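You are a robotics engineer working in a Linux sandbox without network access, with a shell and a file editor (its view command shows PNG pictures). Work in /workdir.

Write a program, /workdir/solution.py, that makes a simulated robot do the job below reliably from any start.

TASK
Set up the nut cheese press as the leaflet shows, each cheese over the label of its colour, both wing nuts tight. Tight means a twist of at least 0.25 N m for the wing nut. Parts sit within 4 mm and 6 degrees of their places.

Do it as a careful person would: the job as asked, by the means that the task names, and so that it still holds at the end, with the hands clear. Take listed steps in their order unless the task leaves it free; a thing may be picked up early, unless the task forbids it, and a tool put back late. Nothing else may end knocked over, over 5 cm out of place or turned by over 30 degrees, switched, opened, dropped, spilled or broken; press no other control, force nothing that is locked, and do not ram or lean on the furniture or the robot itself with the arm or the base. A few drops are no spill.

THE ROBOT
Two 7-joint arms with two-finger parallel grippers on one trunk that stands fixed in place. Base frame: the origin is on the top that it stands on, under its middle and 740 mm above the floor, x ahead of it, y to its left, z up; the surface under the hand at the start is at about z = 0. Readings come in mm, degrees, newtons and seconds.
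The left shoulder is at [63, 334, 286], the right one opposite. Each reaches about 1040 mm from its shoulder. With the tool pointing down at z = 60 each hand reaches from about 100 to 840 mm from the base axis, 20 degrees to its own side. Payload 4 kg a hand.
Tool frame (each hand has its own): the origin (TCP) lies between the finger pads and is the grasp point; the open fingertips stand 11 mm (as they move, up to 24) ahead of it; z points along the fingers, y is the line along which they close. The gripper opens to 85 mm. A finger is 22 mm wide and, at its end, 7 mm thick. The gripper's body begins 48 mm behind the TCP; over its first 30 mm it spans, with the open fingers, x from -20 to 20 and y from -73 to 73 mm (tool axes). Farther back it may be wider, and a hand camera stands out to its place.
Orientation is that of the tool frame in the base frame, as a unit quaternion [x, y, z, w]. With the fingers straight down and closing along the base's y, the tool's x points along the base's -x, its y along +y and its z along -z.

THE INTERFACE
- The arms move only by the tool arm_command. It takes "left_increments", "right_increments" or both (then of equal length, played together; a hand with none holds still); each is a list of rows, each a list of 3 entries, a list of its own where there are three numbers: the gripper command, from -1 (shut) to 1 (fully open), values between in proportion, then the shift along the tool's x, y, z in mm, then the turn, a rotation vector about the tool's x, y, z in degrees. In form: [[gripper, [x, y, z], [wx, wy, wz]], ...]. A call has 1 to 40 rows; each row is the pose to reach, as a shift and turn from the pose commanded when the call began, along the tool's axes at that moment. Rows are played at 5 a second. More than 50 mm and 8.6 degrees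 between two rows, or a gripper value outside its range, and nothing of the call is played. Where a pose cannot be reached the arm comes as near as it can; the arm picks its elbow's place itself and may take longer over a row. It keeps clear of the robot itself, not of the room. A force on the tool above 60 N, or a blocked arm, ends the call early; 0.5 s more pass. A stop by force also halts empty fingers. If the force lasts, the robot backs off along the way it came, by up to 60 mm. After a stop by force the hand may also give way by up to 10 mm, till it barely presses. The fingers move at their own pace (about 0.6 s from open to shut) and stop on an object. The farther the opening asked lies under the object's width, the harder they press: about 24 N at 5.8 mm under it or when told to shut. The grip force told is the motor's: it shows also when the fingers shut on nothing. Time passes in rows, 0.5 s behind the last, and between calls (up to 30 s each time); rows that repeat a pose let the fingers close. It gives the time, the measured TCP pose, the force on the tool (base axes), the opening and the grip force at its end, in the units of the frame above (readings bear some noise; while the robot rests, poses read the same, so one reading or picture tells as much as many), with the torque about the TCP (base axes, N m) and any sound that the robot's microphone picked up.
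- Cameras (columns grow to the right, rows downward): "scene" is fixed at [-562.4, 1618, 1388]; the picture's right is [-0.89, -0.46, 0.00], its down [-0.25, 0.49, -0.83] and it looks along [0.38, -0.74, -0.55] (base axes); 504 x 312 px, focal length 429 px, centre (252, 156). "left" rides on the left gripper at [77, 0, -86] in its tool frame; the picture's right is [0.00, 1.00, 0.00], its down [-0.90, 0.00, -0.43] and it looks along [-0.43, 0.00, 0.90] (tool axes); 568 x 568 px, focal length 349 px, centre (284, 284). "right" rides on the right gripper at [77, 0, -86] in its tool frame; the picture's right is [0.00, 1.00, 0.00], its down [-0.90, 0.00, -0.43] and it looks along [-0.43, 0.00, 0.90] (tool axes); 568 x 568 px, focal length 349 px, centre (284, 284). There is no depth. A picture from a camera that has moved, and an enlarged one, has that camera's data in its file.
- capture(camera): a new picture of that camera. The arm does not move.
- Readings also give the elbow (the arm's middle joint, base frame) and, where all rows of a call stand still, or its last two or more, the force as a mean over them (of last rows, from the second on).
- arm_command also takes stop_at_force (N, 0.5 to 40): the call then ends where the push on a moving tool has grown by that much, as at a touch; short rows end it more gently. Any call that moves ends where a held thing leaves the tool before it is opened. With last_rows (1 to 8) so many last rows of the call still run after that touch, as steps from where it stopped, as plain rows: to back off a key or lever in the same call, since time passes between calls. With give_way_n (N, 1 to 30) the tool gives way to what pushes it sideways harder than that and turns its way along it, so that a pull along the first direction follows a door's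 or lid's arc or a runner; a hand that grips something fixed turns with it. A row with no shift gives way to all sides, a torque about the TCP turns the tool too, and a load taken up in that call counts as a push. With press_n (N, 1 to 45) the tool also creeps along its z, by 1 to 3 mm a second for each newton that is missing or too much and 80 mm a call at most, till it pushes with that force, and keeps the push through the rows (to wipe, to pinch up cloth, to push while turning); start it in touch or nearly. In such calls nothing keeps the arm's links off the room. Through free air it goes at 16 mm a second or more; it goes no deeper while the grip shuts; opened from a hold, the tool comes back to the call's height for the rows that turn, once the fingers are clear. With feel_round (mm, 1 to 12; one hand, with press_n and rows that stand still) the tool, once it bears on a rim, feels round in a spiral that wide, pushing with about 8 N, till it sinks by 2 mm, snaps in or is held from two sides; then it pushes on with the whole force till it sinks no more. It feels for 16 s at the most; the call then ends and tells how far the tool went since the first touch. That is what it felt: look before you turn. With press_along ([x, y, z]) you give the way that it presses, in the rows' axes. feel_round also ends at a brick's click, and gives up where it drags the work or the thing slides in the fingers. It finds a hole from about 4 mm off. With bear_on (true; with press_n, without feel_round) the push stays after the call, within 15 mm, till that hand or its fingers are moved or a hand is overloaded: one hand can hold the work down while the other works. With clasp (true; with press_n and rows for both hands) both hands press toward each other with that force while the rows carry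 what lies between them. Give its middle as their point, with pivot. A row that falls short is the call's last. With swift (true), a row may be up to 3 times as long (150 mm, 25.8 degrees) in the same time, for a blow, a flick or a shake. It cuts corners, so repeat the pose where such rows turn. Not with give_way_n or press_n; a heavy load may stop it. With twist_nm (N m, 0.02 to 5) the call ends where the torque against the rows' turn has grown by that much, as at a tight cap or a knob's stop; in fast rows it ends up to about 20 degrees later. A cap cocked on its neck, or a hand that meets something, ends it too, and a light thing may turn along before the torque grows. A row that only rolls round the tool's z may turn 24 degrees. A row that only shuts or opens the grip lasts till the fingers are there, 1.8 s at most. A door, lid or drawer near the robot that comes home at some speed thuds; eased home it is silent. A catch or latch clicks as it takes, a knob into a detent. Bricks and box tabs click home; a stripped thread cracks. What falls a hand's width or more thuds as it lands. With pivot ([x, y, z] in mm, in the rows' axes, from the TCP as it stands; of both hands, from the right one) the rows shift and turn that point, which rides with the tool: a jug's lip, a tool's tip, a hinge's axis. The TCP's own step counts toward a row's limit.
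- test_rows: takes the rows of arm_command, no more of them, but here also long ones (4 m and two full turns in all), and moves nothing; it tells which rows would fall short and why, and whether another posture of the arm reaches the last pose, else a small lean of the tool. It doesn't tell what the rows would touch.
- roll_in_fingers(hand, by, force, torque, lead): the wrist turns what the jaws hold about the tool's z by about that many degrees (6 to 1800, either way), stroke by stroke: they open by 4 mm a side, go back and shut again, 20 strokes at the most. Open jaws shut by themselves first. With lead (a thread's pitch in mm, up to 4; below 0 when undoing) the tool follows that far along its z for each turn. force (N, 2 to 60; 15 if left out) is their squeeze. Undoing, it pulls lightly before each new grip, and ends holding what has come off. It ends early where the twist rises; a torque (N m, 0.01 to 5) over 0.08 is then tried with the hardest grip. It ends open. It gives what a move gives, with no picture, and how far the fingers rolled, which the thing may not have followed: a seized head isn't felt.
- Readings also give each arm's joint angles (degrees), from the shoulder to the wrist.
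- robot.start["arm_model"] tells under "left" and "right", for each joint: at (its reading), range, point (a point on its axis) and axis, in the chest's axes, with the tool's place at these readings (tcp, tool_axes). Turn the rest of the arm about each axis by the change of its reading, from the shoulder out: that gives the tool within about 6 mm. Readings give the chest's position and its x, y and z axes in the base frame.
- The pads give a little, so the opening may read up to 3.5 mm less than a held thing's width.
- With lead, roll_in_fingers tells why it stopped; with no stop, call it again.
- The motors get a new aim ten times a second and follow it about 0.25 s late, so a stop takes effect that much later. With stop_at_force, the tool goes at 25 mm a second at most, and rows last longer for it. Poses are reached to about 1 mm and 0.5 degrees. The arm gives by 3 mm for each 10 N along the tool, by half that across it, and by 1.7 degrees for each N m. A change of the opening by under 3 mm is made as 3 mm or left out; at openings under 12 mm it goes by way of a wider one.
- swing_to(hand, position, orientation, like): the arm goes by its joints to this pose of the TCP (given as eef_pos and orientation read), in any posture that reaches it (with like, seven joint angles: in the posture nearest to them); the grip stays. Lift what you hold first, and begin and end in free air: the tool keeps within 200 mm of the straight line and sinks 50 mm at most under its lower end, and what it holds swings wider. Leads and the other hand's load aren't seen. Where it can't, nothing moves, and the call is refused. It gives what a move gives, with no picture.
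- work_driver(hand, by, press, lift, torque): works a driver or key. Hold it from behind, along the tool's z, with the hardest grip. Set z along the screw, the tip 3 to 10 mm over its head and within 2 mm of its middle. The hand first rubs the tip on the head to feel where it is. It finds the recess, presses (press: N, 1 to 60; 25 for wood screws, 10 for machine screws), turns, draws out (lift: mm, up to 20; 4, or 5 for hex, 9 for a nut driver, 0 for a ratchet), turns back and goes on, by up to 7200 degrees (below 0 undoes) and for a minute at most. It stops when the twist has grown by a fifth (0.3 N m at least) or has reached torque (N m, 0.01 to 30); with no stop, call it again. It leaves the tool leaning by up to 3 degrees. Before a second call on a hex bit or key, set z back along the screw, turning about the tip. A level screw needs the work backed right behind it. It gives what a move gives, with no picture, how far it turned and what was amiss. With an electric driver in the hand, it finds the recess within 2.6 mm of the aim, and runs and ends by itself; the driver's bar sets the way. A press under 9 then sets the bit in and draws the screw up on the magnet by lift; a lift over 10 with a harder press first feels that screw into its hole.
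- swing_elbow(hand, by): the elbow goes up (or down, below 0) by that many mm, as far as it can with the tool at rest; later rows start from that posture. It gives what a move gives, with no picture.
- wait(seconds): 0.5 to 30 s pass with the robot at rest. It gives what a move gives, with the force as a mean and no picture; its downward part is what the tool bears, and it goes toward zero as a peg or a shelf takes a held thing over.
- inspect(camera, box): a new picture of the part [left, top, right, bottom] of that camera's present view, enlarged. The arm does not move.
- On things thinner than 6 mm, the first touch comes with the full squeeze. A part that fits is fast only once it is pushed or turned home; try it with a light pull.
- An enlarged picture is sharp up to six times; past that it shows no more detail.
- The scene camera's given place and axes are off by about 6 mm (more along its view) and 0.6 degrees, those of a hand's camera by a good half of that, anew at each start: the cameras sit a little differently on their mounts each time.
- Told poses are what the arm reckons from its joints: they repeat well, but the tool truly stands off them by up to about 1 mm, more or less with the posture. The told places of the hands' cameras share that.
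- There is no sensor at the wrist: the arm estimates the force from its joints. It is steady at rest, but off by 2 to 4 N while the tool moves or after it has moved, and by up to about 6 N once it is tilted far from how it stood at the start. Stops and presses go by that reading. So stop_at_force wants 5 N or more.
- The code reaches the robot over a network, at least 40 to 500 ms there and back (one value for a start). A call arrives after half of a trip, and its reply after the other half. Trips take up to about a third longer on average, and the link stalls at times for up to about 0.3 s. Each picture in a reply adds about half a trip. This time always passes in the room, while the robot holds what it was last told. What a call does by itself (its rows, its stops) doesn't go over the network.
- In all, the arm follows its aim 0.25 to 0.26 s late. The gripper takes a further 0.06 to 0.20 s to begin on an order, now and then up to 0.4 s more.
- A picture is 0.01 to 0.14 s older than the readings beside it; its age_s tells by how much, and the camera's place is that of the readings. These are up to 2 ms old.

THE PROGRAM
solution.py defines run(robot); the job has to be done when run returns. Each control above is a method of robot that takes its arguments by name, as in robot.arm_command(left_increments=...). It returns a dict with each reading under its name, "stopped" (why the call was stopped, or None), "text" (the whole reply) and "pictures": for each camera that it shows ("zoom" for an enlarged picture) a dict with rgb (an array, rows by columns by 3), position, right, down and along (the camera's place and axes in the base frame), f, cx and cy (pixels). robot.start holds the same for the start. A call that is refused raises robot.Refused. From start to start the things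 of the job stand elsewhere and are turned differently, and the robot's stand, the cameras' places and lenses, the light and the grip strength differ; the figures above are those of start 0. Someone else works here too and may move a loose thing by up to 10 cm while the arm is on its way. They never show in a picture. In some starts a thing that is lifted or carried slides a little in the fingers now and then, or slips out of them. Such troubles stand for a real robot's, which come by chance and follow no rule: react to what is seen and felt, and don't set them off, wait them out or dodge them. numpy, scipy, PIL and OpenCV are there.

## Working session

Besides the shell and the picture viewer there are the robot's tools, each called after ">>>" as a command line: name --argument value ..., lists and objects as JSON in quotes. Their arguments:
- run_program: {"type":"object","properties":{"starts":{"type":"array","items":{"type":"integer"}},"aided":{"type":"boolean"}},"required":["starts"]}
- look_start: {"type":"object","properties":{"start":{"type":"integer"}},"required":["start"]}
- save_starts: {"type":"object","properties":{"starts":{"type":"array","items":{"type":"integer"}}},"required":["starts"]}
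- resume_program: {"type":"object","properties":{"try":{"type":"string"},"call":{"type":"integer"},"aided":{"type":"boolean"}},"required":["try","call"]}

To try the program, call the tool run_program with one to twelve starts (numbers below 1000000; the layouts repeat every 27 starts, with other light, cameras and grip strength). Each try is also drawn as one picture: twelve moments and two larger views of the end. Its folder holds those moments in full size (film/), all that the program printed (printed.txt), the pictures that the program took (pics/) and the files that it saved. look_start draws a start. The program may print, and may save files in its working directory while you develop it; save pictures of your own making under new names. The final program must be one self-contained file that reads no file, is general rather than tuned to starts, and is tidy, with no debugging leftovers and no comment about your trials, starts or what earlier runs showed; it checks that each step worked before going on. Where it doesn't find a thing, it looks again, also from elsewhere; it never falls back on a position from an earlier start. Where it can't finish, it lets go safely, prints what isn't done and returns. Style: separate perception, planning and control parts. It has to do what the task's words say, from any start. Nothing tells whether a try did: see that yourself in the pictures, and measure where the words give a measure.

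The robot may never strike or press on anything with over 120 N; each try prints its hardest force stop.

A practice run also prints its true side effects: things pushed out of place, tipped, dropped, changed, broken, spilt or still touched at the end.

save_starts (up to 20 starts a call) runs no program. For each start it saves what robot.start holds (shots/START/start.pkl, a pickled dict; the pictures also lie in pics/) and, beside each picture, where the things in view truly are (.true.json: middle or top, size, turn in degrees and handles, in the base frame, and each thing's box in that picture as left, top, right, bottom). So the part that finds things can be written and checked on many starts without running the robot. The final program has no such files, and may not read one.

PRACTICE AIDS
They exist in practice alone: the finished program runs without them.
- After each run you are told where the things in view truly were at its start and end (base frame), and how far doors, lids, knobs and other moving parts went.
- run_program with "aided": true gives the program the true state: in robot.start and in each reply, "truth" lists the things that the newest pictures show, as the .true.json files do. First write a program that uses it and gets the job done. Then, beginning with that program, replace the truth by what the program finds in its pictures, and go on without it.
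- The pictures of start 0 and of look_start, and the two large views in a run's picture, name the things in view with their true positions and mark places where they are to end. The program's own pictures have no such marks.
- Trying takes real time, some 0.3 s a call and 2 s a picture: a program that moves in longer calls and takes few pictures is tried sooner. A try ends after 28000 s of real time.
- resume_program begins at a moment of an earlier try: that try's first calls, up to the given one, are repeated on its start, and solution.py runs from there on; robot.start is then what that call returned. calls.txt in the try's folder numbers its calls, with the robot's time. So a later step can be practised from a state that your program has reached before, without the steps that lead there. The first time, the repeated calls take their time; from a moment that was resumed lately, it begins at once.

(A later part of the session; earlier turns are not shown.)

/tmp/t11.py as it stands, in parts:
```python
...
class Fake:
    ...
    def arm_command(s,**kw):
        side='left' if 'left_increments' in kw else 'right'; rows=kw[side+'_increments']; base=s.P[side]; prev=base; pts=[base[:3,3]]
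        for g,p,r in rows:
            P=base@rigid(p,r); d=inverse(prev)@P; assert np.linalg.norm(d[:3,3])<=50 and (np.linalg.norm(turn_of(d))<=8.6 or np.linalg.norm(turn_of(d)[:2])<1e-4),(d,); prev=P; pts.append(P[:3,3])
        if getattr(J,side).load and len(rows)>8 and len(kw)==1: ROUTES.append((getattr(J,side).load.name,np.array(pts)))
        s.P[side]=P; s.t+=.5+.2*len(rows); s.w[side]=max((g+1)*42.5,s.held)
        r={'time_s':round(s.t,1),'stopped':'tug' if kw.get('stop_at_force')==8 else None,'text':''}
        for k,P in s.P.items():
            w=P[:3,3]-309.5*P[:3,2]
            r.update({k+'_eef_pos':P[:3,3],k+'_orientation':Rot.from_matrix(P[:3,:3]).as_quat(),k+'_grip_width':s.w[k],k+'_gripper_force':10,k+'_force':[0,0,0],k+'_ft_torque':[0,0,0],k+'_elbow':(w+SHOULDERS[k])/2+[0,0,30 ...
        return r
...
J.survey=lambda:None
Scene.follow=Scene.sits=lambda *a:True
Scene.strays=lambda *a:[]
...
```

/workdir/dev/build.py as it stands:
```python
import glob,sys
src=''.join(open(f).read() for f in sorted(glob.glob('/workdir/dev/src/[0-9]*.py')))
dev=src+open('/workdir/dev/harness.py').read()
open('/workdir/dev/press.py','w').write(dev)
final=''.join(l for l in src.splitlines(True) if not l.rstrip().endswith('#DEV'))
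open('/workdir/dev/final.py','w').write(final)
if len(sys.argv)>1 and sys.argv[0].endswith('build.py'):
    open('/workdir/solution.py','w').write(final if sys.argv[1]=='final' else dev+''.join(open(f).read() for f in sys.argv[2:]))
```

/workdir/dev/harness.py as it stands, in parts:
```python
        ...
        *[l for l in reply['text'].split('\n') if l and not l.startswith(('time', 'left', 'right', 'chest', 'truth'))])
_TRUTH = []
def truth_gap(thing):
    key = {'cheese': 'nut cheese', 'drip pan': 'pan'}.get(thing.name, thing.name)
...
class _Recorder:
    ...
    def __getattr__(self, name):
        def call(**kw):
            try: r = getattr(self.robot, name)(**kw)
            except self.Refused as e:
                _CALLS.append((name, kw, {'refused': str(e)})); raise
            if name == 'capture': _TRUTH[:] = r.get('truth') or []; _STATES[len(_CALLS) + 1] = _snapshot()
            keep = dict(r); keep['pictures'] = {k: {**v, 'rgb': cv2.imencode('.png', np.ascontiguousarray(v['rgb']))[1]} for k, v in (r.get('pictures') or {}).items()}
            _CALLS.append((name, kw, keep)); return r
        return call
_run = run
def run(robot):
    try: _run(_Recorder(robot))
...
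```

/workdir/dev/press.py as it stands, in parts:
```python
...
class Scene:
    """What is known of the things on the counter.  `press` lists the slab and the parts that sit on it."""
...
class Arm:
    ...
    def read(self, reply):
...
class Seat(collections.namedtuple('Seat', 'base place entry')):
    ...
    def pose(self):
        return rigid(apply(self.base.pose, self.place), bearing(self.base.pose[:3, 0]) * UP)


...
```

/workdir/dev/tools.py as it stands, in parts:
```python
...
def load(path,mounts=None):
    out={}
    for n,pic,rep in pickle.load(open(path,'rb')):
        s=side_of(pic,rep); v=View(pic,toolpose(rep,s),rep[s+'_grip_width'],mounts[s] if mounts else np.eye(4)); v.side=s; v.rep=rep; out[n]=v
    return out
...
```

```bash
cd /workdir; python - <<'E'
s=open('/tmp/t11.py').read()
s=s.replace("Scene.follow=Scene.sits=lambda *a:True","Scene.follow=Scene.sits=lambda *a,**k:True\nScene.rod_offset=lambda *a:np.zeros(3)")
s=s.replace("'stopped':'tug' if kw.get('stop_at_force')==8 else None","'stopped':'tug' if kw.get('stop_at_force')==8 else ('twist' if kw.get('twist_nm') and not kw.get('press_n') and J.right.load.pose[2,3]<140 else None)")
open('/tmp/t11.py','w').write(s)
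E
timeout 500 python /tmp/t11.py 3 > /tmp/o3.txt 2>&1 & timeout 500 python /tmp/t11.py 0 > /tmp/o0.txt 2>&1; wait; grep -v '^#0    ' /tmp/o3.txt | grep -v -e ' find ' -e ' held ' | tail -42 | cut -c1-170; grep -e grasp -e Error -e cpu /tmp/o0.txt | tail -22; grep ' t=' /tmp/o3.txt | tail -1 | cut -c1-80
```

```text
#0 nut [344.5   94.89 149.82] -33.81
#0 nut [344.5   94.89 149.2 ] 146.19
#0 nut [344.5   94.89 148.57] -33.81
#0 nut [344.5   94.89 147.95] 146.19
#0 nut [344.5   94.89 147.32] -33.81
#0 nut [344.5   94.89 146.7 ] 146.19
#0 nut [344.5   94.89 146.07] -33.81
#0 grasp wing nut 0.44 [ 344.76 -137.11  178.82  124.11    0.      0.  ]
#0 nut [ 344.76 -137.11  151.7 ] -55.89
#0 nut [ 344.76 -137.11  151.08] 124.11
#0 nut [ 344.76 -137.11  150.45] -55.89
#0 nut [ 344.76 -137.11  149.83] 124.11
#0 nut [ 344.76 -137.11  149.2 ] -55.89
#0 nut [ 344.76 -137.11  148.58] 124.11
#0 nut [ 344.76 -137.11  147.95] -55.89
#0 nut [ 344.76 -137.11  147.33] 124.11
#0 nut [ 344.76 -137.11  146.7 ] -55.89
#0 nut [ 344.76 -137.11  146.08] 124.11
#0 grasp wing nut 0.44 [344.5   94.89 172.57 146.19   0.    -0.  ]
#0 nut [344.5   94.89 145.45] 146.19
#0 nut [344.5   94.89 144.82] -33.81
#0 nut [344.5   94.89 144.2 ] 146.19
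#0 nut [344.5   94.89 143.57] -33.81
#0 nut [344.5   94.89 142.95] 146.19
#0 nut [344.5   94.89 142.32] -33.81
#0 nut [344.5   94.89 141.7 ] 146.19
#0 nut [344.5   94.89 141.07] -33.81
#0 grasp wing nut 0.44 [ 344.76 -137.11  172.57  124.11    0.      0.  ]
#0 nut [ 344.76 -137.11  145.45] -55.89
#0 nut [ 344.76 -137.11  144.83] 124.11
#0 nut [ 344.76 -137.11  144.2 ] -55.89
#0 nut [ 344.76 -137.11  143.58] 124.11
#0 nut [ 344.76 -137.11  142.95] -55.89
#0 nut [ 344.76 -137.11  142.33] 124.11
#0 nut [ 344.76 -137.11  141.7 ] -55.89
#0 nut [ 344.76 -137.11  141.08] 124.11
#0 grasp wing nut 0.44 [344.5   94.89 167.57 146.19   0.    -0.  ]
#0 nut [344.5   94.89 140.45] 146.19
#0 nut [344.5   94.89 139.82] -33.81
#0 grasp wing nut 0.04 [ 344.76 -137.11  167.57  124.11    0.      0.  ]
#0 nut [ 344.76 -137.11  140.45] -55.89
#0 nut [ 344.76 -137.11  139.83] 124.11
cpu 2.2
#0 grasp plunger 0.29 [ 348.21 -319.54   44.23  285.     -0.     -0.  ]
cpu 2.2
#0 grasp plunger 0.29 [ 347.98 -404.68   44.23  285.     -0.     -0.  ]
cpu 2.7
#0 grasp bar inf False
#0 grasp bar 14.70 [ 546.73 -395.3    37.55  272.2   -13.01   25.51]
cpu 5.3
#0 grasp spring 59.87 [499.07 -99.83  39.97 345.     1.55   5.8 ]
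cpu 3.2
#0 grasp spring 58.41 [ 418.49 -269.22   34.96  330.     -0.     -0.  ]
cpu 3.1
#0 grasp wing nut 2.29 [ 418.2  -337.66   31.12  270.23   -0.     -0.  ]
cpu 2.1
#0 grasp wing nut 1.70 [ 418.06 -411.71   31.12   89.19    0.     -0.  ]
cpu 2.9
#0 grasp wing nut 0.00 [396.81  92.25 178.82 141.42   0.    -0.  ]
#0 grasp wing nut 0.39 [ 367.4  -137.88  178.82  122.      0.     -0.  ]
#0 grasp wing nut 0.39 [396.81  92.25 172.57 141.42   0.    -0.  ]
#0 grasp wing nut 0.39 [ 367.4  -137.88  172.57  122.      0.     -0.  ]
#0 grasp wing nut 0.39 [396.81  92.25 167.57 141.42   0.    -0.  ]
#0 grasp wing nut 0.09 [ 367.4  -137.88  167.57  122.      0.     -0.  ]
#0    r t=647.3 n=4 [ 344.8 -137.1  221.3  100.1    0.    -0. ] e [ 0. -0.  0.] 
```

```bash
cd /workdir; python - <<'E'
s=open('dev/harness.py').read()
s=s.replace("            _CALLS.append((name, kw, keep)); return r\n","            _CALLS.append((name, kw, keep))\n            if (r.get('time_s') or 0) > _CAP: raise RuntimeError('time cap')\n            return r\n")
s=s.replace("_TRUTH = []\n","_TRUTH = []; _CAP = 1150\n")
open('dev/harness.py','w').write(s)
E
python dev/build.py dev; rm -rf dev/src_011; cp -r dev/src dev/src_011
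```

```text
(no output)
```

>>> run_program --starts '[0,9,15,18,19,20,24,25]' --aided true

```text
start 0: the program ran to its end; ended at 639 s after 284 calls; force stops 0; side effects: none; picture: runs/011_start0/film.png
truly, at the start (base frame, mm): press slab middle [382.0, -23.0, 78.0], turned -97.0 degrees; drip pan middle [451.0, 273.0, 13.0], turned -89.0 degrees; drain plate middle [359.0, 356.0, 11.0], turned -89.0 degrees; cheese mould middle [272.0, 355.0, 28.0], turned -89.0 degrees; paprika nut cheese middle [270.0, -320.0, 16.0], turned -90.0 degrees; press plunger middle [348.0, -235.0, 24.0], turned -90.0 degrees; drain plate middle [361.0, 271.0, 11.0], turned -89.0 degrees; cheese mould middle [274.0, 270.0, 28.0], turned -89.0 degrees; plain nut cheese middle [270.0, -405.0, 16.0], turned -90.0 degrees; press plunger middle [348.0, -320.0, 24.0], turned -90.0 degrees; drain plate middle [362.0, 186.0, 11.0], turned -89.0 degrees; cheese mould middle [275.0, 185.0, 28.0], turned -89.0 degrees; herb nut cheese middle [270.0, -235.0, 16.0], turned -90.0 degrees; press plunger middle [348.0, -405.0, 24.0], turned -90.0 degrees; press bar middle [536.0, -415.0, 14.0], turned 90.0 degrees; press spring middle [496.0, -100.0, 15.0], turned -166.0 degrees
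truly, at the end (base frame, mm): press slab middle [382.0, -23.0, 78.0], turned -97.0 degrees; drip pan middle [382.0, -24.0, 28.0], turned -97.0 degrees; drain plate middle [391.0, 41.0, 30.0], turned -81.0 degrees; cheese mould middle [392.0, 42.0, 55.0], turned -112.0 degrees; drain plate middle [383.0, -24.0, 30.0], turned -97.0 degrees; cheese mould middle [384.0, -24.0, 55.0], turned -82.0 degrees; drain plate middle [374.0, -89.0, 30.0], turned -96.0 degrees; cheese mould middle [375.0, -88.0, 55.0], turned -82.0 degrees; press bar middle [383.0, -23.0, 109.0], turned 83.0 degrees; cheese tray middle [370.0, -320.0, 8.0], turned -90.0 degrees; mould tray middle [366.0, 271.0, 7.0], turned -89.0 degrees; kitchen roll middle [660.0, 370.0, 115.0], turned -120.0 degrees; lid middle [665.0, -490.0, 126.0], turned -105.0 degrees; stoneware jar middle [665.0, -490.0, 61.0], turned -105.0 degrees; napkin middle [386.0, -644.0, 19.0], its own corners [[339.0, -664.0, 1.0], [288.0, -597.0, 1.0], [383.0, -563.0, 1.0], [474.0, -733.0, 1.0]], 26% lying open; sesame tin middle [665.0, -630.0, 68.0], turned -112.0 degrees
Not done, as row 1 steps farther than a row can; nothing moved (parts not in place: none; wing nuts not tight: 2)

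start 9: the program ran to its end; ended at 626 s after 313 calls; force stops 0; side effects: napkin was pushed out of place; picture: runs/011_start9/film.png
truly, at the start (base frame, mm): press slab middle [349.0, -15.0, 78.0], turned -90.0 degrees; drip pan middle [433.0, 274.0, 13.0], turned -89.0 degrees; drain plate middle [342.0, 358.0, 11.0], turned -89.0 degrees; cheese mould middle [255.0, 357.0, 28.0], turned -89.0 degrees; paprika nut cheese middle [268.0, -325.0, 16.0], turned -89.0 degrees; press plunger middle [344.0, -238.0, 24.0], turned -89.0 degrees; drain plate middle [343.0, 273.0, 11.0], turned -89.0 degrees; cheese mould middle [256.0, 272.0, 28.0], turned -89.0 degrees; plain nut cheese middle [270.0, -410.0, 16.0], turned -89.0 degrees; press plunger middle [346.0, -323.0, 24.0], turned -89.0 degrees; drain plate middle [344.0, 188.0, 11.0], turned -89.0 degrees; cheese mould middle [257.0, 187.0, 28.0], turned -89.0 degrees; herb nut cheese middle [266.0, -240.0, 16.0], turned -89.0 degrees; press plunger middle [348.0, -408.0, 24.0], turned -89.0 degrees; press bar middle [507.0, -380.0, 24.0], turned 69.0 degrees; press spring middle [485.0, -59.0, 15.0], turned -44.0 degrees
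truly, at the end (base frame, mm): press slab middle [372.0, -347.0, 78.0], turned -127.0 degrees; drip pan middle [372.0, -347.0, 28.0], turned -127.0 degrees; drain plate middle [412.0, -295.0, 30.0], turned -142.0 degrees; cheese mould middle [408.0, -296.0, 57.0], turned -171.0 degrees; press plunger middle [333.0, -398.0, 81.0], turned -126.0 degrees; drain plate middle [372.0, -347.0, 30.0], turned -124.0 degrees; cheese mould middle [374.0, -344.0, 57.0], turned -125.0 degrees; press plunger middle [375.0, -344.0, 81.0], turned -126.0 degrees; drain plate middle [332.0, -399.0, 30.0], turned 129.0 degrees; cheese mould middle [333.0, -398.0, 55.0], turned -110.0 degrees; press plunger middle [407.0, -296.0, 81.0], turned -130.0 degrees; press bar middle [372.0, -346.0, 109.0], turned 53.0 degrees; press spring middle [442.0, -254.0, 132.0], turned -76.0 degrees; press spring middle [302.0, -439.0, 132.0], turned 151.0 degrees; wing nut middle [302.0, -439.0, 164.0], turned 88.0 degrees; wing nut middle [442.0, -254.0, 163.0], turned 76.0 degrees
Trying again: the fingers missed the drain plate
Not done, as row 1 steps farther than a row can; nothing moved (parts not in place: none; wing nuts not tight: 2)

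start 15: the program ran to its end; ended at 685 s after 299 calls; force stops 0; side effects: none; picture: runs/011_start15/film.png
truly, at the start (base frame, mm): press slab middle [345.0, -20.0, 78.0], turned -90.0 degrees; drip pan middle [455.0, 280.0, 13.0], turned -90.0 degrees; drain plate middle [365.0, 365.0, 11.0], turned -90.0 degrees; cheese mould middle [278.0, 365.0, 28.0], turned -90.0 degrees; paprika nut cheese middle [270.0, -320.0, 16.0], turned -90.0 degrees; press plunger middle [348.0, -235.0, 24.0], turned -90.0 degrees; drain plate middle [365.0, 280.0, 11.0], turned -90.0 degrees; cheese mould middle [278.0, 280.0, 28.0], turned -90.0 degrees; plain nut cheese middle [270.0, -405.0, 16.0], turned -90.0 degrees; press plunger middle [348.0, -320.0, 24.0], turned -90.0 degrees; drain plate middle [365.0, 195.0, 11.0], turned -90.0 degrees; cheese mould middle [278.0, 195.0, 28.0], turned -90.0 degrees; herb nut cheese middle [270.0, -235.0, 16.0], turned -90.0 degrees; press plunger middle [348.0, -405.0, 24.0], turned -90.0 degrees; press bar middle [480.0, -320.0, 24.0], turned -90.0 degrees; press spring middle [433.0, -93.0, 15.0], turned 101.0 degrees
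truly, at the end (base frame, mm): press slab middle [344.0, -19.0, 78.0], turned -90.0 degrees; drip pan middle [345.0, -20.0, 28.0], turned -90.0 degrees; drain plate middle [346.0, 45.0, 30.0], turned -90.0 degrees; cheese mould middle [346.0, 46.0, 55.0], turned -104.0 degrees; press plunger middle [347.0, -84.0, 81.0], turned -87.0 degrees; drain plate middle [346.0, -20.0, 30.0], turned -105.0 degrees; cheese mould middle [347.0, -20.0, 55.0], turned -75.0 degrees; press plunger middle [348.0, -20.0, 81.0], turned -89.0 degrees; drain plate middle [346.0, -85.0, 30.0], turned 177.0 degrees; cheese mould middle [346.0, -84.0, 55.0], turned -90.0 degrees; press plunger middle [347.0, 46.0, 81.0], turned -88.0 degrees; press bar middle [345.0, -20.0, 109.0], turned -90.0 degrees; wing nut middle [345.0, -135.0, 164.0], turned -55.0 degrees; wing nut middle [344.0, 97.0, 162.0], turned -14.0 degrees; cheese tray middle [370.0, -320.0, 8.0], turned -90.0 degrees; mould tray middle [370.0, 280.0, 7.0], turned -90.0 degrees
Trying again: stopped in row 24 (left hand): the held thing left the tool; the commanded pose is now the measured one
Not done, as row 1 steps farther than a row can; nothing moved (parts not in place: none; wing nuts not tight: 2)

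start 18: the program ran to its end; ended at 573 s after 292 calls; force stops 0; side effects: none; picture: runs/011_start18/film.png
truly, at the start (base frame, mm): press slab middle [351.0, -15.0, 78.0], turned -92.0 degrees; drip pan middle [446.0, 305.0, 13.0], turned -87.0 degrees; drain plate middle [351.0, 384.0, 11.0], turned -87.0 degrees; cheese mould middle [265.0, 379.0, 28.0], turned -87.0 degrees; paprika nut cheese middle [270.0, -320.0, 16.0], turned -90.0 degrees; press plunger middle [348.0, -235.0, 24.0], turned -90.0 degrees; drain plate middle [357.0, 300.0, 11.0], turned -87.0 degrees; cheese mould middle [270.0, 294.0, 28.0], turned -87.0 degrees; plain nut cheese middle [270.0, -405.0, 16.0], turned -90.0 degrees; press plunger middle [348.0, -320.0, 24.0], turned -90.0 degrees; drain plate middle [362.0, 215.0, 11.0], turned -87.0 degrees; herb nut cheese middle [270.0, -235.0, 16.0], turned -90.0 degrees; press plunger middle [348.0, -405.0, 24.0], turned -90.0 degrees; press bar middle [478.0, -253.0, 24.0], turned 88.0 degrees; press spring middle [443.0, -80.0, 15.0], turned 174.0 degrees; press spring middle [418.0, -270.0, 19.0], turned -90.0 degrees
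truly, at the end (base frame, mm): press slab middle [349.0, -15.0, 78.0], turned -92.0 degrees; drip pan middle [349.0, -16.0, 28.0], turned -92.0 degrees; drain plate middle [352.0, 50.0, 30.0], turned -88.0 degrees; cheese mould middle [353.0, 49.0, 55.0], turned -119.0 degrees; press plunger middle [348.0, -80.0, 81.0], turned -90.0 degrees; drain plate middle [350.0, -16.0, 30.0], turned -73.0 degrees; cheese mould middle [351.0, -16.0, 55.0], turned -74.0 degrees; press plunger middle [351.0, -15.0, 81.0], turned -91.0 degrees; drain plate middle [347.0, -81.0, 30.0], turned -178.0 degrees; cheese mould middle [348.0, -81.0, 55.0], turned 2.0 degrees; press plunger middle [353.0, 50.0, 81.0], turned -90.0 degrees; press bar middle [350.0, -15.0, 109.0], turned 88.0 degrees; cheese tray middle [370.0, -320.0, 8.0], turned -90.0 degrees; mould tray middle [362.0, 300.0, 7.0], turned -87.0 degrees; kitchen roll middle [660.0, 370.0, 115.0], turned -120.0 degrees; lid middle [665.0, -490.0, 126.0], turned -105.0 degrees
Trying again: the fingers missed the wing nut
Not done, as row 1 steps farther than a row can; nothing moved (parts not in place: none; wing nuts not tight: 2)

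start 19: the program ran to its end; ended at 544 s after 267 calls; force stops 0; side effects: none; picture: runs/011_start19/film.png
truly, at the start (base frame, mm): press slab middle [380.0, -14.0, 78.0], turned -87.0 degrees; drip pan middle [438.0, 323.0, 13.0], turned -88.0 degrees; drain plate middle [345.0, 405.0, 11.0], turned -88.0 degrees; cheese mould middle [258.0, 402.0, 28.0], turned -88.0 degrees; paprika nut cheese middle [270.0, -320.0, 16.0], turned -90.0 degrees; press plunger middle [348.0, -235.0, 24.0], turned -90.0 degrees; drain plate middle [348.0, 320.0, 11.0], turned -88.0 degrees; cheese mould middle [261.0, 317.0, 28.0], turned -88.0 degrees; plain nut cheese middle [270.0, -405.0, 16.0], turned -90.0 degrees; press plunger middle [348.0, -320.0, 24.0], turned -90.0 degrees; drain plate middle [350.0, 235.0, 11.0], turned -88.0 degrees; cheese mould middle [263.0, 232.0, 28.0], turned -88.0 degrees; herb nut cheese middle [270.0, -235.0, 16.0], turned -90.0 degrees; press plunger middle [348.0, -405.0, 24.0], turned -90.0 degrees; press bar middle [489.0, -468.0, 20.0], turned 74.0 degrees; press spring middle [503.0, -77.0, 15.0], turned 9.0 degrees
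truly, at the end (base frame, mm): press slab middle [380.0, -14.0, 78.0], turned -87.0 degrees; drip pan middle [380.0, -14.0, 28.0], turned -87.0 degrees; drain plate middle [376.0, 51.0, 30.0], turned -85.0 degrees; cheese mould middle [376.0, 52.0, 55.0], turned -132.0 degrees; drain plate middle [380.0, -14.0, 30.0], turned -100.0 degrees; cheese mould middle [380.0, -14.0, 55.0], turned -54.0 degrees; drain plate middle [384.0, -80.0, 30.0], turned -101.0 degrees; cheese mould middle [385.0, -81.0, 55.0], turned -26.0 degrees; press bar middle [380.0, -14.0, 109.0], turned 93.0 degrees; press spring middle [373.0, 102.0, 132.0], turned -78.0 degrees; wing nut middle [373.0, 102.0, 162.0], turned -17.0 degrees; cheese tray middle [370.0, -320.0, 8.0], turned -90.0 degrees; mould tray middle [353.0, 320.0, 7.0], turned -88.0 degrees; kitchen roll middle [660.0, 370.0, 115.0], turned -120.0 degrees; lid middle [665.0, -490.0, 126.0], turned -105.0 degrees; stoneware jar middle [665.0, -490.0, 61.0], turned -105.0 degrees
Not done, as row 1 steps farther than a row can; nothing moved (parts not in place: none; wing nuts not tight: 2)

start 20: the program ran to its end; ended at 870 s after 399 calls; force stops 0; side effects: napkin was pushed out of place; picture: runs/011_start20/film.png
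truly, at the start (base frame, mm): press slab middle [357.0, -9.0, 78.0], turned -88.0 degrees; drip pan middle [432.0, 297.0, 13.0], turned -88.0 degrees; drain plate middle [338.0, 378.0, 11.0], turned -88.0 degrees; cheese mould middle [251.0, 374.0, 28.0], turned -88.0 degrees; paprika nut cheese middle [270.0, -320.0, 16.0], turned -90.0 degrees; press plunger middle [348.0, -235.0, 24.0], turned -90.0 degrees; drain plate middle [342.0, 293.0, 11.0], turned -88.0 degrees; cheese mould middle [255.0, 290.0, 28.0], turned -88.0 degrees; plain nut cheese middle [270.0, -405.0, 16.0], turned -90.0 degrees; press plunger middle [348.0, -320.0, 24.0], turned -90.0 degrees; drain plate middle [345.0, 208.0, 11.0], turned -88.0 degrees; herb nut cheese middle [270.0, -235.0, 16.0], turned -90.0 degrees; press plunger middle [348.0, -405.0, 24.0], turned -90.0 degrees; press bar middle [541.0, -369.0, 8.0], turned 88.0 degrees; press spring middle [500.0, 2.0, 15.0], turned 113.0 degrees; press spring middle [418.0, -270.0, 19.0], turned -90.0 degrees
truly, at the end (base frame, mm): press slab middle [332.0, -355.0, 84.0], turned 177.0 degrees; drip pan middle [332.0, -362.0, 35.0], turned 177.0 degrees; drain plate middle [399.0, -365.0, 36.0], turned -3.0 degrees; cheese mould middle [401.0, -352.0, 63.0], turned 133.0 degrees; press plunger middle [267.0, -347.0, 87.0], turned 179.0 degrees; drain plate middle [333.0, -361.0, 36.0], turned 161.0 degrees; cheese mould middle [336.0, -346.0, 62.0], turned 165.0 degrees; press plunger middle [337.0, -341.0, 85.0], turned 173.0 degrees; drain plate middle [267.0, -357.0, 36.0], turned -79.0 degrees; cheese mould middle [267.0, -352.0, 61.0], turned -179.0 degrees; press plunger middle [402.0, -347.0, 85.0], turned -145.0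 degrees; press bar middle [333.0, -350.0, 115.0], turned -3.0 degrees; press spring middle [449.0, -353.0, 137.0], turned 30.0 degrees; wing nut middle [217.0, -335.0, 169.0], turned -150.0 degrees; wing nut middle [449.0, -349.0, 166.0], turned 117.0 degrees; mould tray middle [347.0, 293.0, 7.0], turned -88.0 degrees
Trying again: the drip pan does not stay upright in the fingers
Trying again: the fingers missed the drain plate
Trying again: stopped in row 3 (left hand): the held thing left the tool; the commanded pose is now the measured one
Trying again: the fingers missed the drain plate
Trying again: the fingers missed the drain plate
Trying again: stopped in row 1 (right hand): the held thing left the tool; the commanded pose is now the measured one
Not done, as row 1 steps farther than a row can; nothing moved (parts not in place: none; wing nuts not tight: 2)

start 24: the program ran to its end; ended at 552 s after 267 calls; force stops 0; side effects: none; picture: runs/011_start24/film.png
truly, at the start (base frame, mm): press slab middle [345.0, -20.0, 78.0], turned -90.0 degrees; drip pan middle [445.0, 303.0, 13.0], turned -86.0 degrees; drain plate middle [349.0, 382.0, 11.0], turned -86.0 degrees; cheese mould middle [263.0, 375.0, 28.0], turned -86.0 degrees; paprika nut cheese middle [270.0, -320.0, 16.0], turned -90.0 degrees; press plunger middle [348.0, -235.0, 24.0], turned -90.0 degrees; drain plate middle [356.0, 297.0, 11.0], turned -86.0 degrees; cheese mould middle [269.0, 290.0, 28.0], turned -86.0 degrees; plain nut cheese middle [270.0, -405.0, 16.0], turned -90.0 degrees; press plunger middle [348.0, -320.0, 24.0], turned -90.0 degrees; drain plate middle [362.0, 212.0, 11.0], turned -86.0 degrees; cheese mould middle [275.0, 206.0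, 28.0], turned -86.0 degrees; herb nut cheese middle [270.0, -235.0, 16.0], turned -90.0 degrees; press plunger middle [348.0, -405.0, 24.0], turned -90.0 degrees; press bar middle [460.0, -242.0, 23.0], turned 91.0 degrees; press spring middle [510.0, -142.0, 15.0], turned -68.0 degrees
truly, at the end (base frame, mm): press slab middle [345.0, -20.0, 78.0], turned -90.0 degrees; drip pan middle [345.0, -20.0, 28.0], turned -90.0 degrees; drain plate middle [346.0, 45.0, 30.0], turned -101.0 degrees; cheese mould middle [346.0, 45.0, 55.0], turned -115.0 degrees; press plunger middle [347.0, -87.0, 81.0], turned -91.0 degrees; drain plate middle [346.0, -21.0, 30.0], turned -85.0 degrees; cheese mould middle [345.0, -20.0, 55.0], turned -55.0 degrees; press plunger middle [345.0, -20.0, 81.0], turned -92.0 degrees; drain plate middle [346.0, -87.0, 30.0], turned 170.0 degrees; cheese mould middle [346.0, -87.0, 55.0], turned -10.0 degrees; press plunger middle [347.0, 45.0, 81.0], turned -91.0 degrees; press bar middle [344.0, -19.0, 109.0], turned 90.0 degrees; press spring middle [345.0, 97.0, 132.0], turned -52.0 degrees; press spring middle [346.0, -136.0, 132.0], turned -90.0 degrees; wing nut middle [345.0, -136.0, 164.0], turned 125.0 degrees; wing nut middle [344.0, 96.0, 162.0], turned -12.0 degrees
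Not done, as row 1 steps farther than a row can; nothing moved (parts not in place: none; wing nuts not tight: 2)

start 25: the program ran to its end; ended at 76 s after 20 calls; force stops 0; side effects: none; picture: runs/011_start25/film.png
truly, at the start (base frame, mm): press slab middle [345.0, -20.0, 78.0], turned -90.0 degrees; drip pan middle [442.0, 304.0, 13.0], turned -95.0 degrees; drain plate middle [359.0, 396.0, 11.0], turned -95.0 degrees; cheese mould middle [272.0, 403.0, 28.0], turned -95.0 degrees; paprika nut cheese middle [270.0, -320.0, 16.0], turned -90.0 degrees; press plunger middle [348.0, -235.0, 24.0], turned -90.0 degrees; drain plate middle [352.0, 311.0, 11.0], turned -95.0 degrees; cheese mould middle [265.0, 318.0, 28.0], turned -95.0 degrees; plain nut cheese middle [270.0, -405.0, 16.0], turned -90.0 degrees; press plunger middle [348.0, -320.0, 24.0], turned -90.0 degrees; drain plate middle [345.0, 227.0, 11.0], turned -95.0 degrees; cheese mould middle [258.0, 234.0, 28.0], turned -95.0 degrees; herb nut cheese middle [270.0, -235.0, 16.0], turned -90.0 degrees; press plunger middle [348.0, -405.0, 24.0], turned -90.0 degrees; press bar middle [472.0, -386.0, 24.0], turned 92.0 degrees; press spring middle [433.0, -70.0, 15.0], turned 43.0 degrees
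truly, at the end (base frame, mm): press slab middle [345.0, -20.0, 78.0], turned -90.0 degrees; drip pan middle [442.0, 304.0, 13.0], turned -95.0 degrees; drain plate middle [359.0, 396.0, 11.0], turned -95.0 degrees; cheese mould middle [272.0, 403.0, 28.0], turned -95.0 degrees; paprika nut cheese middle [270.0, -320.0, 16.0], turned -90.0 degrees; press plunger middle [348.0, -235.0, 24.0], turned -90.0 degrees; drain plate middle [352.0, 311.0, 11.0], turned -95.0 degrees; cheese mould middle [265.0, 318.0, 28.0], turned -95.0 degrees; plain nut cheese middle [270.0, -405.0, 16.0], turned -90.0 degrees; press plunger middle [348.0, -320.0, 24.0], turned -90.0 degrees; drain plate middle [345.0, 227.0, 11.0], turned -95.0 degrees; cheese mould middle [258.0, 234.0, 28.0], turned -95.0 degrees; herb nut cheese middle [270.0, -235.0, 16.0], turned -90.0 degrees; press plunger middle [348.0, -405.0, 24.0], turned -90.0 degrees; press bar middle [472.0, -386.0, 24.0], turned 92.0 degrees; press spring middle [433.0, -70.0, 15.0], turned 43.0 degrees
Not done, as I cannot find every slab (parts not in place: all; wing nuts not tight: 2)
```

```bash
cd /workdir; for s in 9 20 0 24; do echo == $s; tail -9 runs/011_start$s/log.txt | cut -c1-260; done; python - <<'E'
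import pickle
for s in (9,20,0,24,15):
    st,c=pickle.load(open(f'/workdir/runs/011_start{s}/calls.pkl','rb'))
    for k,(n,kw,r) in enumerate(c):
        if 'refused' in r: print(s,k+1,n,{a:(b[:2] if isinstance(b,list) else b) for a,b in kw.items()},r['refused'])
E
```

```text
== 9
#306    r t=609.9 n=12 [342.8 104.2 176.8 148.   -0.    1.2] e [ 2.34 -1.64 -0.27] [-0.3  0.3 -0.2] w 17.30 34.60 F [ 1.9 -6.8 -1.8] Tz -0.15 sw 29 q7 -64 twist_nm
#307    r t=613.8 n=9 [341.6 107.3 176.7 328.1  -0.2  -0.8] e [-1.2  3.1 -0.1] [ 0.   0.2 -0.1] w 52.30 0.10 F [-0.1 -0.4 -1.2] Tz 0.04 sw -72 q7 45 
#308 elbow -16.23
#309    r t=617.8 n=1 [340.4 105.5 176.7 327.8  -0.7  -0.6] e [-1.2 -1.8  0. ] [-0.4  0.3 -0.3] w 17.50 34.80 F [-1.8 -2.7  1.2] Tz -0.11 sw -16 q7 78 
#309 nut [347.09 101.14 149.75] -32.25
#311    r t=622.9 n=16 [ 419.7 -360.7  218.3  300.1   -0.1    0.1] e [ -0.3  19.3 -11.7] [-0.1  0.1  0.1] w 0.00 28.20 F [ 0.6  0.7 -2. ] Tz -0.18 sw -4 q7 122  stopped in row 15 (right hand): the held thing left the tool; the commanded pose is now the measure
#312    r t=624.6 n=3 [ 419.1 -360.4  249.   300.1   -0.1    0.1] e [-0.6  0.3  0.7] [-0.1  0.1  0.1] w 51.60 0.10 F [ 0.5  0.4 -2.2] Tz -0.22 sw -4 q7 122 
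#313    r t=625.9 n=3 [ 419.1 -380.   229.7  300.    -0.1    0.2] e [-0.9  0.  -0.3] [-0.1  0.2 -0. ] w 51.60 0.10 F [-0.5  0.2 -0.3] Tz -0.01 sw -4 q7 125 
#313 real 1640 s
== 20
#392    r t=853.8 n=12 [347.5 109.9 175.6 148.4  -0.    0.4] e [ 1.08 -0.66 -0.18] [-0.2 -0.1 -0.2] w 17.90 24.30 F [ 0.6 -4.2 -0.4] Tz 0.01 sw 39 q7 -58 twist_nm
#393    r t=857.8 n=9 [347.5 111.5 175.6 328.8   0.1  -0.5] e [ 1.08  0.94 -0.18] [ 0.3 -0.   0.1] w 52.00 0.00 F [0.7 1.3 0.7] Tz -0.06 sw -65 q7 50 
#394 elbow -15.87
#395    r t=861.7 n=1 [346.  110.5 175.8 328.6  -0.5  -0.3] e [-1.5 -1.   0.2] [-0.3  0.2 -0.1] w 17.90 24.40 F [-1.4 -1.3  0.4] Tz 0.00 sw -16 q7 80 
#395 nut [352.75 106.62 148.01] -31.54
#397    r t=867.0 n=17 [ 420.6 -378.7  230.5  299.9    0.1   -0.2] e [0.6 1.3 0.5] [ 0.1 -0.2 -0.1] w 0.00 20.00 F [-0.7  1.7 -0.1] Tz 0.12 sw -4 q7 125  stopped in row 17 (right hand): the held thing left the tool; the commanded pose is now the measured one
#398    r t=868.6 n=3 [ 420.9 -378.6  261.3  299.7   -0.    -0.3] e [0.3 0.1 0.8] [-0.  -0.3 -0.3] w 52.80 0.10 F [-0.5  0.3  0. ] Tz -0.05 sw -4 q7 125 
#399    r t=869.6 n=2 [ 419.9 -379.7  229.7  299.9    0.1   -0.1] e [-0.1  0.3 -0.3] [ 0.1 -0.1 -0.1] w 52.50 0.00 F [-1.4  1.8 -0.7] Tz 0.04 sw -4 q7 125 
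#399 real 1969 s
== 0
#277    r t=622.0 n=12 [393.1  95.6 176.2 140.3  -0.    0.6] e [ 0.14 -1.05 -0.28] [-0.4 -0.1 -0.4] w 18.00 23.50 F [ 1.8 -4.6 -0.8] Tz 0.00 sw 36 q7 -64 twist_nm
#278    r t=626.8 n=9 [392.8  96.4 176.4 320.8  -0.5  -0.9] e [-0.16 -0.25 -0.07] [-0.1 -0.2  0.1] w 52.00 0.00 F [ 1.8  0.3 -2. ] Tz 0.01 sw -69 q7 47 
#279 elbow -15.31
#280    r t=631.3 n=1 [392.   96.3 176.3 320.6  -0.6  -0.9] e [-0.96 -0.35 -0.17] [-0.2 -0.2 -0.1] w 18.00 22.80 F [-0.9 -1.1  0.3] Tz -0.07 sw -15 q7 77 
#280 nut [397.89  91.41 149.43] -40.80
#282    l t=632.8 n=1 [419.8 380.5 229.5 111.9   0.1   0.1] e [-0.2  0.5 -0.5] [0.1 0.1 0. ] w 60.40 0.00 F [ 1.2 -0.4  0.4] Tz -0.08 sw -3 q7 81 
#283    r t=634.7 n=3 [392.4  96.7 206.3 320.6  -0.6  -0.9] e [-0.56  0.05 -0.17] [-0.2 -0.2 -0.1] w 52.00 0.00 F [ 0.6  0.3 -1.4] Tz -0.08 sw -16 q7 78 
#284    r t=639.0 n=13 [ 420.2 -378.5  230.   299.9    0.3   -0.3] e [0.2 1.5 0. ] [ 0.3 -0.3 -0.1] w 52.00 0.00 F [ 1.7  0.8 -1.3] Tz -0.02 sw -4 q7 125 
#284 real 1397 s
== 24
#260    r t=535.4 n=12 [349.3  92.7 177.4 148.4   0.2   1.2] e [-2.48  0.27  0.05] [ 0.2  0.2 -0.1] w 17.10 23.10 F [-7.5 -0.4  1.3] Tz 0.08 sw 30 q7 -61 twist_nm
#261    r t=539.9 n=9 [352.   92.1 177.8 328.6  -0.2  -1. ] e [ 2.7 -0.6  0.4] [-0.1 -0.   0.1] w 52.40 0.10 F [-1.2  0.7  0.3] Tz -0.04 sw -72 q7 47 
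#262 elbow -15.94
#263    r t=544.3 n=1 [351.2  91.1 177.7 328.4  -0.4  -1.1] e [ 0.5 -1.1  0.4] [-0.4 -0.1 -0.1] w 17.90 23.00 F [-1.2 -2.2  1.7] Tz -0.05 sw -16 q7 80 
#263 nut [343.56  95.97 150.91] 148.14
#265    l t=545.5 n=1 [419.7 380.4 230.  120.3   0.1  -0.2] e [-0.3  0.4  0. ] [ 0.1 -0.2 -0. ] w 60.40 0.00 F [-2.1  0.7  0.6] Tz 0.01 sw -6 q7 75 
#266    r t=547.2 n=3 [350.3  92.5 207.8 328.5  -0.2  -1.1] e [-0.4  0.3  0.5] [-0.1 -0.1  0. ] w 52.10 0.00 F [-2.6 -0.4 -0.5] Tz -0.03 sw -16 q7 80 
#267    r t=551.4 n=13 [ 420.2 -378.6  230.8  300.1   -0.2   -0.1] e [0.2 1.4 0.8] [-0.2 -0.1  0.1] w 52.10 0.00 F [-2.5  0.1  0.6] Tz 0.16 sw -4 q7 125 
#267 real 1219 s
9 310 arm_command {'right_increments': [[-1.0, [-0.26265980775562525, 2.074202786493231, 0.06641029110789987], [0.24632363588905085, -0.07234545070864133, 14.99780286582552]], [-1.0, [-1.0531880058336753, 4.009466606376066, 0.14082007788110218], [0.4926472717781015, -0.14469090141728264, 29.99560573165104]]], 'twist_nm': 0.45} row 1 steps farther than a row can; nothing moved
20 396 arm_command {'right_increments': [[-1.0, [-0.23507299740612098, 2.014332518295589, 0.05872079119220075], [0.13330844511860773, -0.033851225279989676, 14.999369418512467]], [-1.0, [-0.9834803048166805, 3.899050435743902, 0.12171137425715983], [0.2666168902372155, -0.06770245055997938, 29.99873883702494]]], 'twist_nm': 0.45} row 1 steps farther than a row can; nothing moved
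0 281 arm_command {'right_increments': [[-1.0, [-0.25442978986794174, 1.9500192641161789, 0.06153535047059222], [0.2061759777928753, -0.045759268070949856, 14.998513178164258]], [-1.0, [-1.0048663843482188, 3.76752416011675, 0.12948473187182685], [0.4123519555857504, -0.09151853614189961, 29.9970263563285]]], 'twist_nm': 0.45} row 1 steps farther than a row can; nothing moved
24 264 arm_command {'right_increments': [[-1.0, [0.33579859321474714, -2.3709375019862478, 0.027707167339087846], [0.23315846068299811, -0.12122293033988404, 14.997697894456063]], [-1.0, [1.2736743608174095, -4.574315344758929, 0.04740861839152899], [0.4663169213659959, -0.24244586067976823, 29.995395788912113]]], 'twist_nm': 0.45} row 1 steps farther than a row can; nothing moved
15 296 arm_command {'right_increments': [[-1.0, [0.2729726172714777, -2.0159533811988695, 0.03957507676784644], [0.017474828355498725, -0.09070892103135389, 14.999715548036875]], [-1.0, [1.0583412794558171, -3.8925883091103515, 0.07939571776859111], [0.03494965671099743, -0.18141784206270772, 29.999431096073742]]], 'twist_nm': 0.45} row 1 steps farther than a row can; nothing moved
```

```bash
cd /workdir; awk '/===== wing nut/{f=1} f' runs/011_start24/log.txt | cut -c1-215 | sed 's/  */ /g' | tail -75
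```

```text
#210 ===== wing nut
#210 grasp wing nut 1.89 [ 417.44 -337.46 31.12 270.47 -0. -0. ]
#211 r t=417.3 n=15 [ 417.9 -337.2 92.3 270.3 -0. -0. ] e [0.46 0.26 1.18] [ 0. -0. -0.1] w 34.60 0.20 F [-0.7 -0.6 0.4] Tz 0.00 sw -8 q7 80 
#212 follow wing nut 0.63 [ 418.3 -338.08 4. ] [ 0.86 -0.62 0. ] 90.30
#213 r t=419.0 n=1 [ 418.1 -338.2 56.9 270.3 0.2 0. ] e [0.25 0.14 0.95] [ 0.2 0. -0.1] w 34.60 0.10 F [-1.4 -0.7 1.4] Tz -0.03 sw -8 q7 78 
#214 r t=420.9 n=6 [ 419. -338.7 31.4 270.3 0.1 -0.1] e [ 0.95 -0.49 1.23] [ 0.1 -0.1 -0.1] w 34.60 0.00 F [-1.9 0.5 2.6] Tz 0.08 sw -7 q7 77 stop_at_force
#215 r t=422.2 n=1 [ 419. -338.7 31.4 270.3 0. -0.2] e [0. 0. 0.] [ 0. -0.2 -0.1] w 17.10 22.60 F [-2.1 0.4 2.7] Tz 0.07 sw -7 q7 77 
#216 r t=426.6 n=13 [ 360.8 -135.1 207.4 304.5 0. -0.2] e [-0.26 0.43 -0.54] [-0. -0. 0.2] w 17.10 23.10 F [-1.7 -1. -1. ] Tz 0.13 sw -11 q7 81 
#217 held wing nut 0.44 [ 0.52 0.28 -0. ] [ 0. 0.3 -1.02] 
#217 rod 0.64 [0.83 0.43 0. ] [ 345.52 -135.82 0. ]
#218 r t=429.0 n=1 [ 345.1 -136.9 199.3 304.5 0.1 -0.2] e [-1.02 0.41 -1.13] [ 0.1 -0.1 0.2] w 17.10 23.20 F [0.8 0.1 1.1] Tz 0.13 sw -10 q7 80 
#219 r t=429.9 n=1 [ 345.9 -136.8 187.6 304.5 0.1 -0.1] e [ 0.07 0.13 -0.3 ] [0. 0.1 0.2] w 17.10 23.00 F [-0.2 0.2 2.2] Tz -0.02 sw -11 q7 79 
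#219 entry [ 0.01 -0.11 -6.5 ] -33.36
#220 r t=431.5 n=3 [ 345.2 -137.1 180.6 304.5 0. 0. ] e [-0.64 -0.07 1.21] [-0.1 0.1 0.2] w 17.10 22.30 F [-2.2 0. 1.5] Tz 0.03 sw -11 q7 79 stop_at_force stopped in row 3 (right hand): the force o
#220 seat wing nut [ 0.73 0.24 -1.5 ] [-2.2 0. 1.5]
#221 r t=436.9 n=12 [ 344.2 -135.4 179.7 124.5 -0.3 0. ] e [-0.31 -0.47 -0.9 ] [-0.2 -0.1 0.2] w 17.10 23.00 F [-3.8 -1. 4.8] Tz 0.10 sw 0 q7 -88 press_n twist_nm
#222 r t=438.8 n=9 [ 344.3 -135.4 179.7 124.5 -0.3 0.2] e [-0.21 -0.47 -9.9 ] [-0.2 0. 0.2] w 17.10 22.80 F [-4.7 -1.3 0.9] Tz 0.09 sw 0 q7 -88 stop_at_force stopped in row 6 (right hand): the force on
#223 r t=439.7 n=1 [ 344.4 -135.3 179.7 124.5 -0.3 0.2] e [-0.11 -0.37 -0.9 ] [-0.2 0. 0.2] w 17.10 22.60 F [-5.8 -1.9 -0.7] Tz 0.09 sw 0 q7 -88 
#224 r t=442.4 n=4 [ 345.4 -134.9 236.1 124.5 -0.3 0. ] e [0.89 0.03 0.5 ] [-0.2 -0.1 0.2] w 52.40 0.20 F [-1.1 -0.3 -0.7] Tz 0.03 sw -0 q7 -89 
#224 ===== wing nut
#224 grasp wing nut 1.81 [ 417.82 -411.33 31.12 89.98 0. -0. ]
#225 r t=445.7 n=12 [ 418.8 -411.1 91.3 90.1 0.1 0.1] e [0.98 0.23 0.18] [0.1 0.1 0.1] w 34.60 0.10 F [-1.3 -0.4 1.2] Tz 0.02 sw 9 q7 -60 
#226 follow wing nut 0.52 [ 417.13 -410.28 4. ] [-0.69 1.05 0. ] 88.78
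#227 r t=447.3 n=1 [ 417.5 -410.5 57.1 88.5 0.1 -0.1] e [1.34 0.01 0.15] [ 0.1 -0.1 -0.1] w 34.60 0.00 F [-1. -0.2 1.3] Tz -0.01 sw 9 q7 -59 
#228 r t=449.1 n=6 [ 416.8 -410. 31.1 88.7 0.1 -0.1] e [-0.33 0.28 -0.02] [ 0.1 -0.1 0. ] w 34.60 0.10 F [-2. 0.3 2.1] Tz 0.14 sw 8 q7 -57 stop_at_force
#229 r t=450.5 n=1 [ 416.7 -409.9 31.1 88.7 0.1 -0.1] e [-0.43 0.38 -0.02] [ 0.1 -0.1 0. ] w 17.10 23.00 F [-2.3 0.5 2.2] Tz 0.12 sw 8 q7 -57 
#230 r t=461.5 n=40 [359.2 103.7 207.8 326.1 -0.2 -0.3] e [-0.9 0.53 0.21] [-0.1 -0.3 -0.1] w 17.10 22.60 F [-0.8 1.4 -0.7] Tz 0.16 sw -31 q7 69 
#231 elbow -14.62
#232 held wing nut 0.56 [0.25 1.29 0.75] [ 0.1 -0.81 0.76] 
#232 rod 0.52 [0.3 0.48 0. ] [345.64 96.66 0. ]
#233 r t=469.8 n=1 [345.6 96. 200.3 326.1 -0.1 -0.4] e [-0.25 1.01 -0.15] [-0. -0.4 -0.1] w 17.10 22.60 F [-0.3 0. 1. ] Tz 0.01 sw -14 q7 79 
#234 r t=470.7 n=1 [345. 94.8 188.3 326. -0.2 -0.2] e [-0.35 0.47 -0.19] [-0.1 -0.2 -0.1] w 17.10 23.30 F [-1.6 0.1 0.8] Tz 0.19 sw -14 q7 79 
#234 entry [ 0.23 0.56 -6.75] -56.82
#235 r t=472.0 n=3 [345.3 95.3 181.5 326. -0.3 -0.3] e [-0.28 0.41 1.76] [-0.2 -0.2 -0.1] w 17.10 22.50 F [-1.8 -2. 5.1] Tz -0.03 sw -14 q7 79 stop_at_force
#235 seat wing nut [-0.11 0.13 -1.95] [-1.8 -2. 5.1]
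#236 r t=477.3 n=12 [343.7 96.3 180.9 146.3 -0.2 0.2] e [-2.26 -1.67 -0.6 ] [-0.3 0.2 0.2] w 17.10 22.10 F [-5.3 -4.8 4.4] Tz 0.10 sw 12 q7 -79 press_n twist_nm
#237 r t=479.7 n=9 [343.7 96.3 180.9 146.3 -0.3 0.2] e [ 0. 0. -9.] [-0.4 0.2 0.2] w 17.10 22.60 F [-3.1 -1.4 0.9] Tz 0.10 sw 12 q7 -79 stop_at_force stopped in row 8 (right hand): the force on the tool c
#238 r t=480.6 n=1 [343.8 96.3 180.9 146.4 -0.2 0.3] e [0.1 0. 0. ] [-0.3 0.3 0.3] w 17.10 22.50 F [-5.3 -4.5 2.5] Tz -0.04 sw 12 q7 -78 
#239 r t=482.9 n=4 [345.7 97.9 236.1 146.3 0.1 -0.1] e [2. 1.6 0.2] [-0. -0.2 0.2] w 52.40 0.00 F [-1.5 0.3 -1.2] Tz -0.16 sw 12 q7 -80 
#239 grasp wing nut 0.22 [343.82 94.79 180.18 147.23 0.09 1. ]
#240 r t=484.4 n=1 [343.8 95. 240. 147.4 0.2 0.8] e [-0.02 0.21 -0.18] [ 0.1 -0.2 0.1] w 34.60 0.00 F [-0.8 0.7 -1.4] Tz -0.14 sw 11 q7 -79 
#241 follow wing nut 0.58 [342.99 95.74 153.06] [-0.36 0.9 0. ] 148.64
#242 r t=486.3 n=1 [344. 95.8 206.2 148.4 0.1 0.8] e [ 0.51 0.3 -0.15] [ 0. -0.2 -0.1] w 34.60 0.00 F [-2.1 0.1 0.6] Tz -0.06 sw 11 q7 -77 
#243 r t=488.2 n=6 [343.3 95.9 180.1 148.4 0. 0.9] e [ 0.35 0.49 -0.23] [-0. -0.1 -0.1] w 34.60 0.00 F [-1.4 -0.2 2.8] Tz 0.13 sw 11 q7 -76 stop_at_force
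#244 r t=489.3 n=1 [343.4 96.3 180. 148.4 0.1 0.8] e [ 0.45 0.89 -0.33] [ 0. -0.2 -0.1] w 17.10 22.80 F [-0.6 2.6 2.7] Tz 0.04 sw 11 q7 -76 
#245 r t=493.1 n=9 [344.1 96. 180.1 328.6 0. -1.2] e [ 1.15 0.59 -0.23] [ 0.1 -0.2 0.1] w 52.40 0.00 F [-0.7 -0.2 0. ] Tz 0.04 sw -53 q7 54 
#246 elbow -10.03
#247 r t=497.1 n=1 [343.7 96.2 179.9 328.3 -0.1 -1.2] e [-0.4 0.2 -0.2] [-0. -0.2 -0.2] w 17.10 22.10 F [-0.8 1.6 -0.3] Tz 0.07 sw -10 q7 84 
#247 nut [342.99 95.74 153.06] 148.64
#248 r t=500.6 n=12 [344.3 95.5 179.4 148.5 -0.1 0.5] e [ 0.91 -1. -0.07] [-0.2 -0.5 0. ] w 17.10 22.70 F [ 0.6 -1.4 -0.7] Tz 0.09 sw 33 q7 -60 twist_nm
#249 r t=504.1 n=9 [343.9 96.1 179.1 328.7 -0.2 -1. ] e [-0.4 0.6 -0.3] [-0.1 -0. 0.2] w 52.40 0.00 F [-1.9 0.4 0. ] Tz 0.09 sw -68 q7 47 
#250 elbow -11.09
#251 r t=508.7 n=1 [342.7 96.7 179.5 328.6 -0.2 -1. ] e [0.3 0.5 0.1] [-0.1 -0. 0.1] w 17.10 22.90 F [-0.2 1.5 0.9] Tz 0.06 sw -11 q7 83 
#251 nut [344.89 95.17 152.57] -31.14
#252 r t=512.1 n=12 [345.5 94.7 179. 148.4 0.2 1. ] e [-1.66 0.79 0.22] [ 0.1 0. -0.1] w 17.10 22.80 F [-5.8 3.4 -0.2] Tz -0.03 sw 32 q7 -60 twist_nm
#253 r t=515.8 n=9 [348.2 94. 178.6 328.6 -0.2 -1. ] e [ 2.7 -0.7 -0.4] [-0.1 -0. 0.1] w 52.40 0.00 F [-0.2 -1.5 1. ] Tz -0.05 sw -69 q7 47 
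#254 elbow -14.13
#255 r t=520.2 n=1 [347.2 93.9 178.8 328.5 -0.2 -0.9] e [-1. -0.1 0.2] [-0.2 0.1 0. ] w 17.10 23.00 F [ 0. 0.5 -1.3] Tz -0.03 sw -14 q7 81 
#255 nut [343.11 95.89 152.07] 148.71
#256 r t=523.6 n=12 [341. 97.7 178.2 148.1 0. 0.8] e [ 0.47 -1.11 0.22] [-0.1 -0.2 -0.4] w 17.10 22.20 F [ 1.2 -4.9 0.6] Tz 0.03 sw 36 q7 -59 twist_nm
#257 r t=527.4 n=9 [340.2 99.3 177.5 328.6 -0.2 -1.2] e [-0.33 0.49 -0.47] [-0.2 -0.2 0.1] w 52.40 0.00 F [-0.4 -1.2 0.8] Tz -0.09 sw -65 q7 48 
#258 elbow -7.04
#259 r t=531.9 n=1 [339.4 98.8 178. 328.5 -0.2 -1.1] e [-1.13 -0.01 0.03] [-0.1 -0.1 0. ] w 17.10 22.80 F [-1.5 0.4 -1.2] Tz -0.11 sw -7 q7 86 
#259 nut [344.89 95.23 151.49] -31.75
#260 r t=535.4 n=12 [349.3 92.7 177.4 148.4 0.2 1.2] e [-2.48 0.27 0.05] [ 0.2 0.2 -0.1] w 17.10 23.10 F [-7.5 -0.4 1.3] Tz 0.08 sw 30 q7 -61 twist_nm
#261 r t=539.9 n=9 [352. 92.1 177.8 328.6 -0.2 -1. ] e [ 2.7 -0.6 0.4] [-0.1 -0. 0.1] w 52.40 0.10 F [-1.2 0.7 0.3] Tz -0.04 sw -72 q7 47 
#262 elbow -15.94
#263 r t=544.3 n=1 [351.2 91.1 177.7 328.4 -0.4 -1.1] e [ 0.5 -1.1 0.4] [-0.4 -0.1 -0.1] w 17.90 23.00 F [-1.2 -2.2 1.7] Tz -0.05 sw -16 q7 80 
#263 nut [343.56 95.97 150.91] 148.14
#265 l t=545.5 n=1 [419.7 380.4 230. 120.3 0.1 -0.2] e [-0.3 0.4 0. ] [ 0.1 -0.2 -0. ] w 60.40 0.00 F [-2.1 0.7 0.6] Tz 0.01 sw -6 q7 75 
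#266 r t=547.2 n=3 [350.3 92.5 207.8 328.5 -0.2 -1.1] e [-0.4 0.3 0.5] [-0.1 -0.1 0. ] w 52.10 0.00 F [-2.6 -0.4 -0.5] Tz -0.03 sw -16 q7 80 
#267 r t=551.4 n=13 [ 420.2 -378.6 230.8 300.1 -0.2 -0.1] e [0.2 1.4 0.8] [-0.2 -0.1 0.1] w 52.10 0.00 F [-2.5 0.1 0.6] Tz 0.16 sw -4 q7 125 
#267 real 1219 s
```

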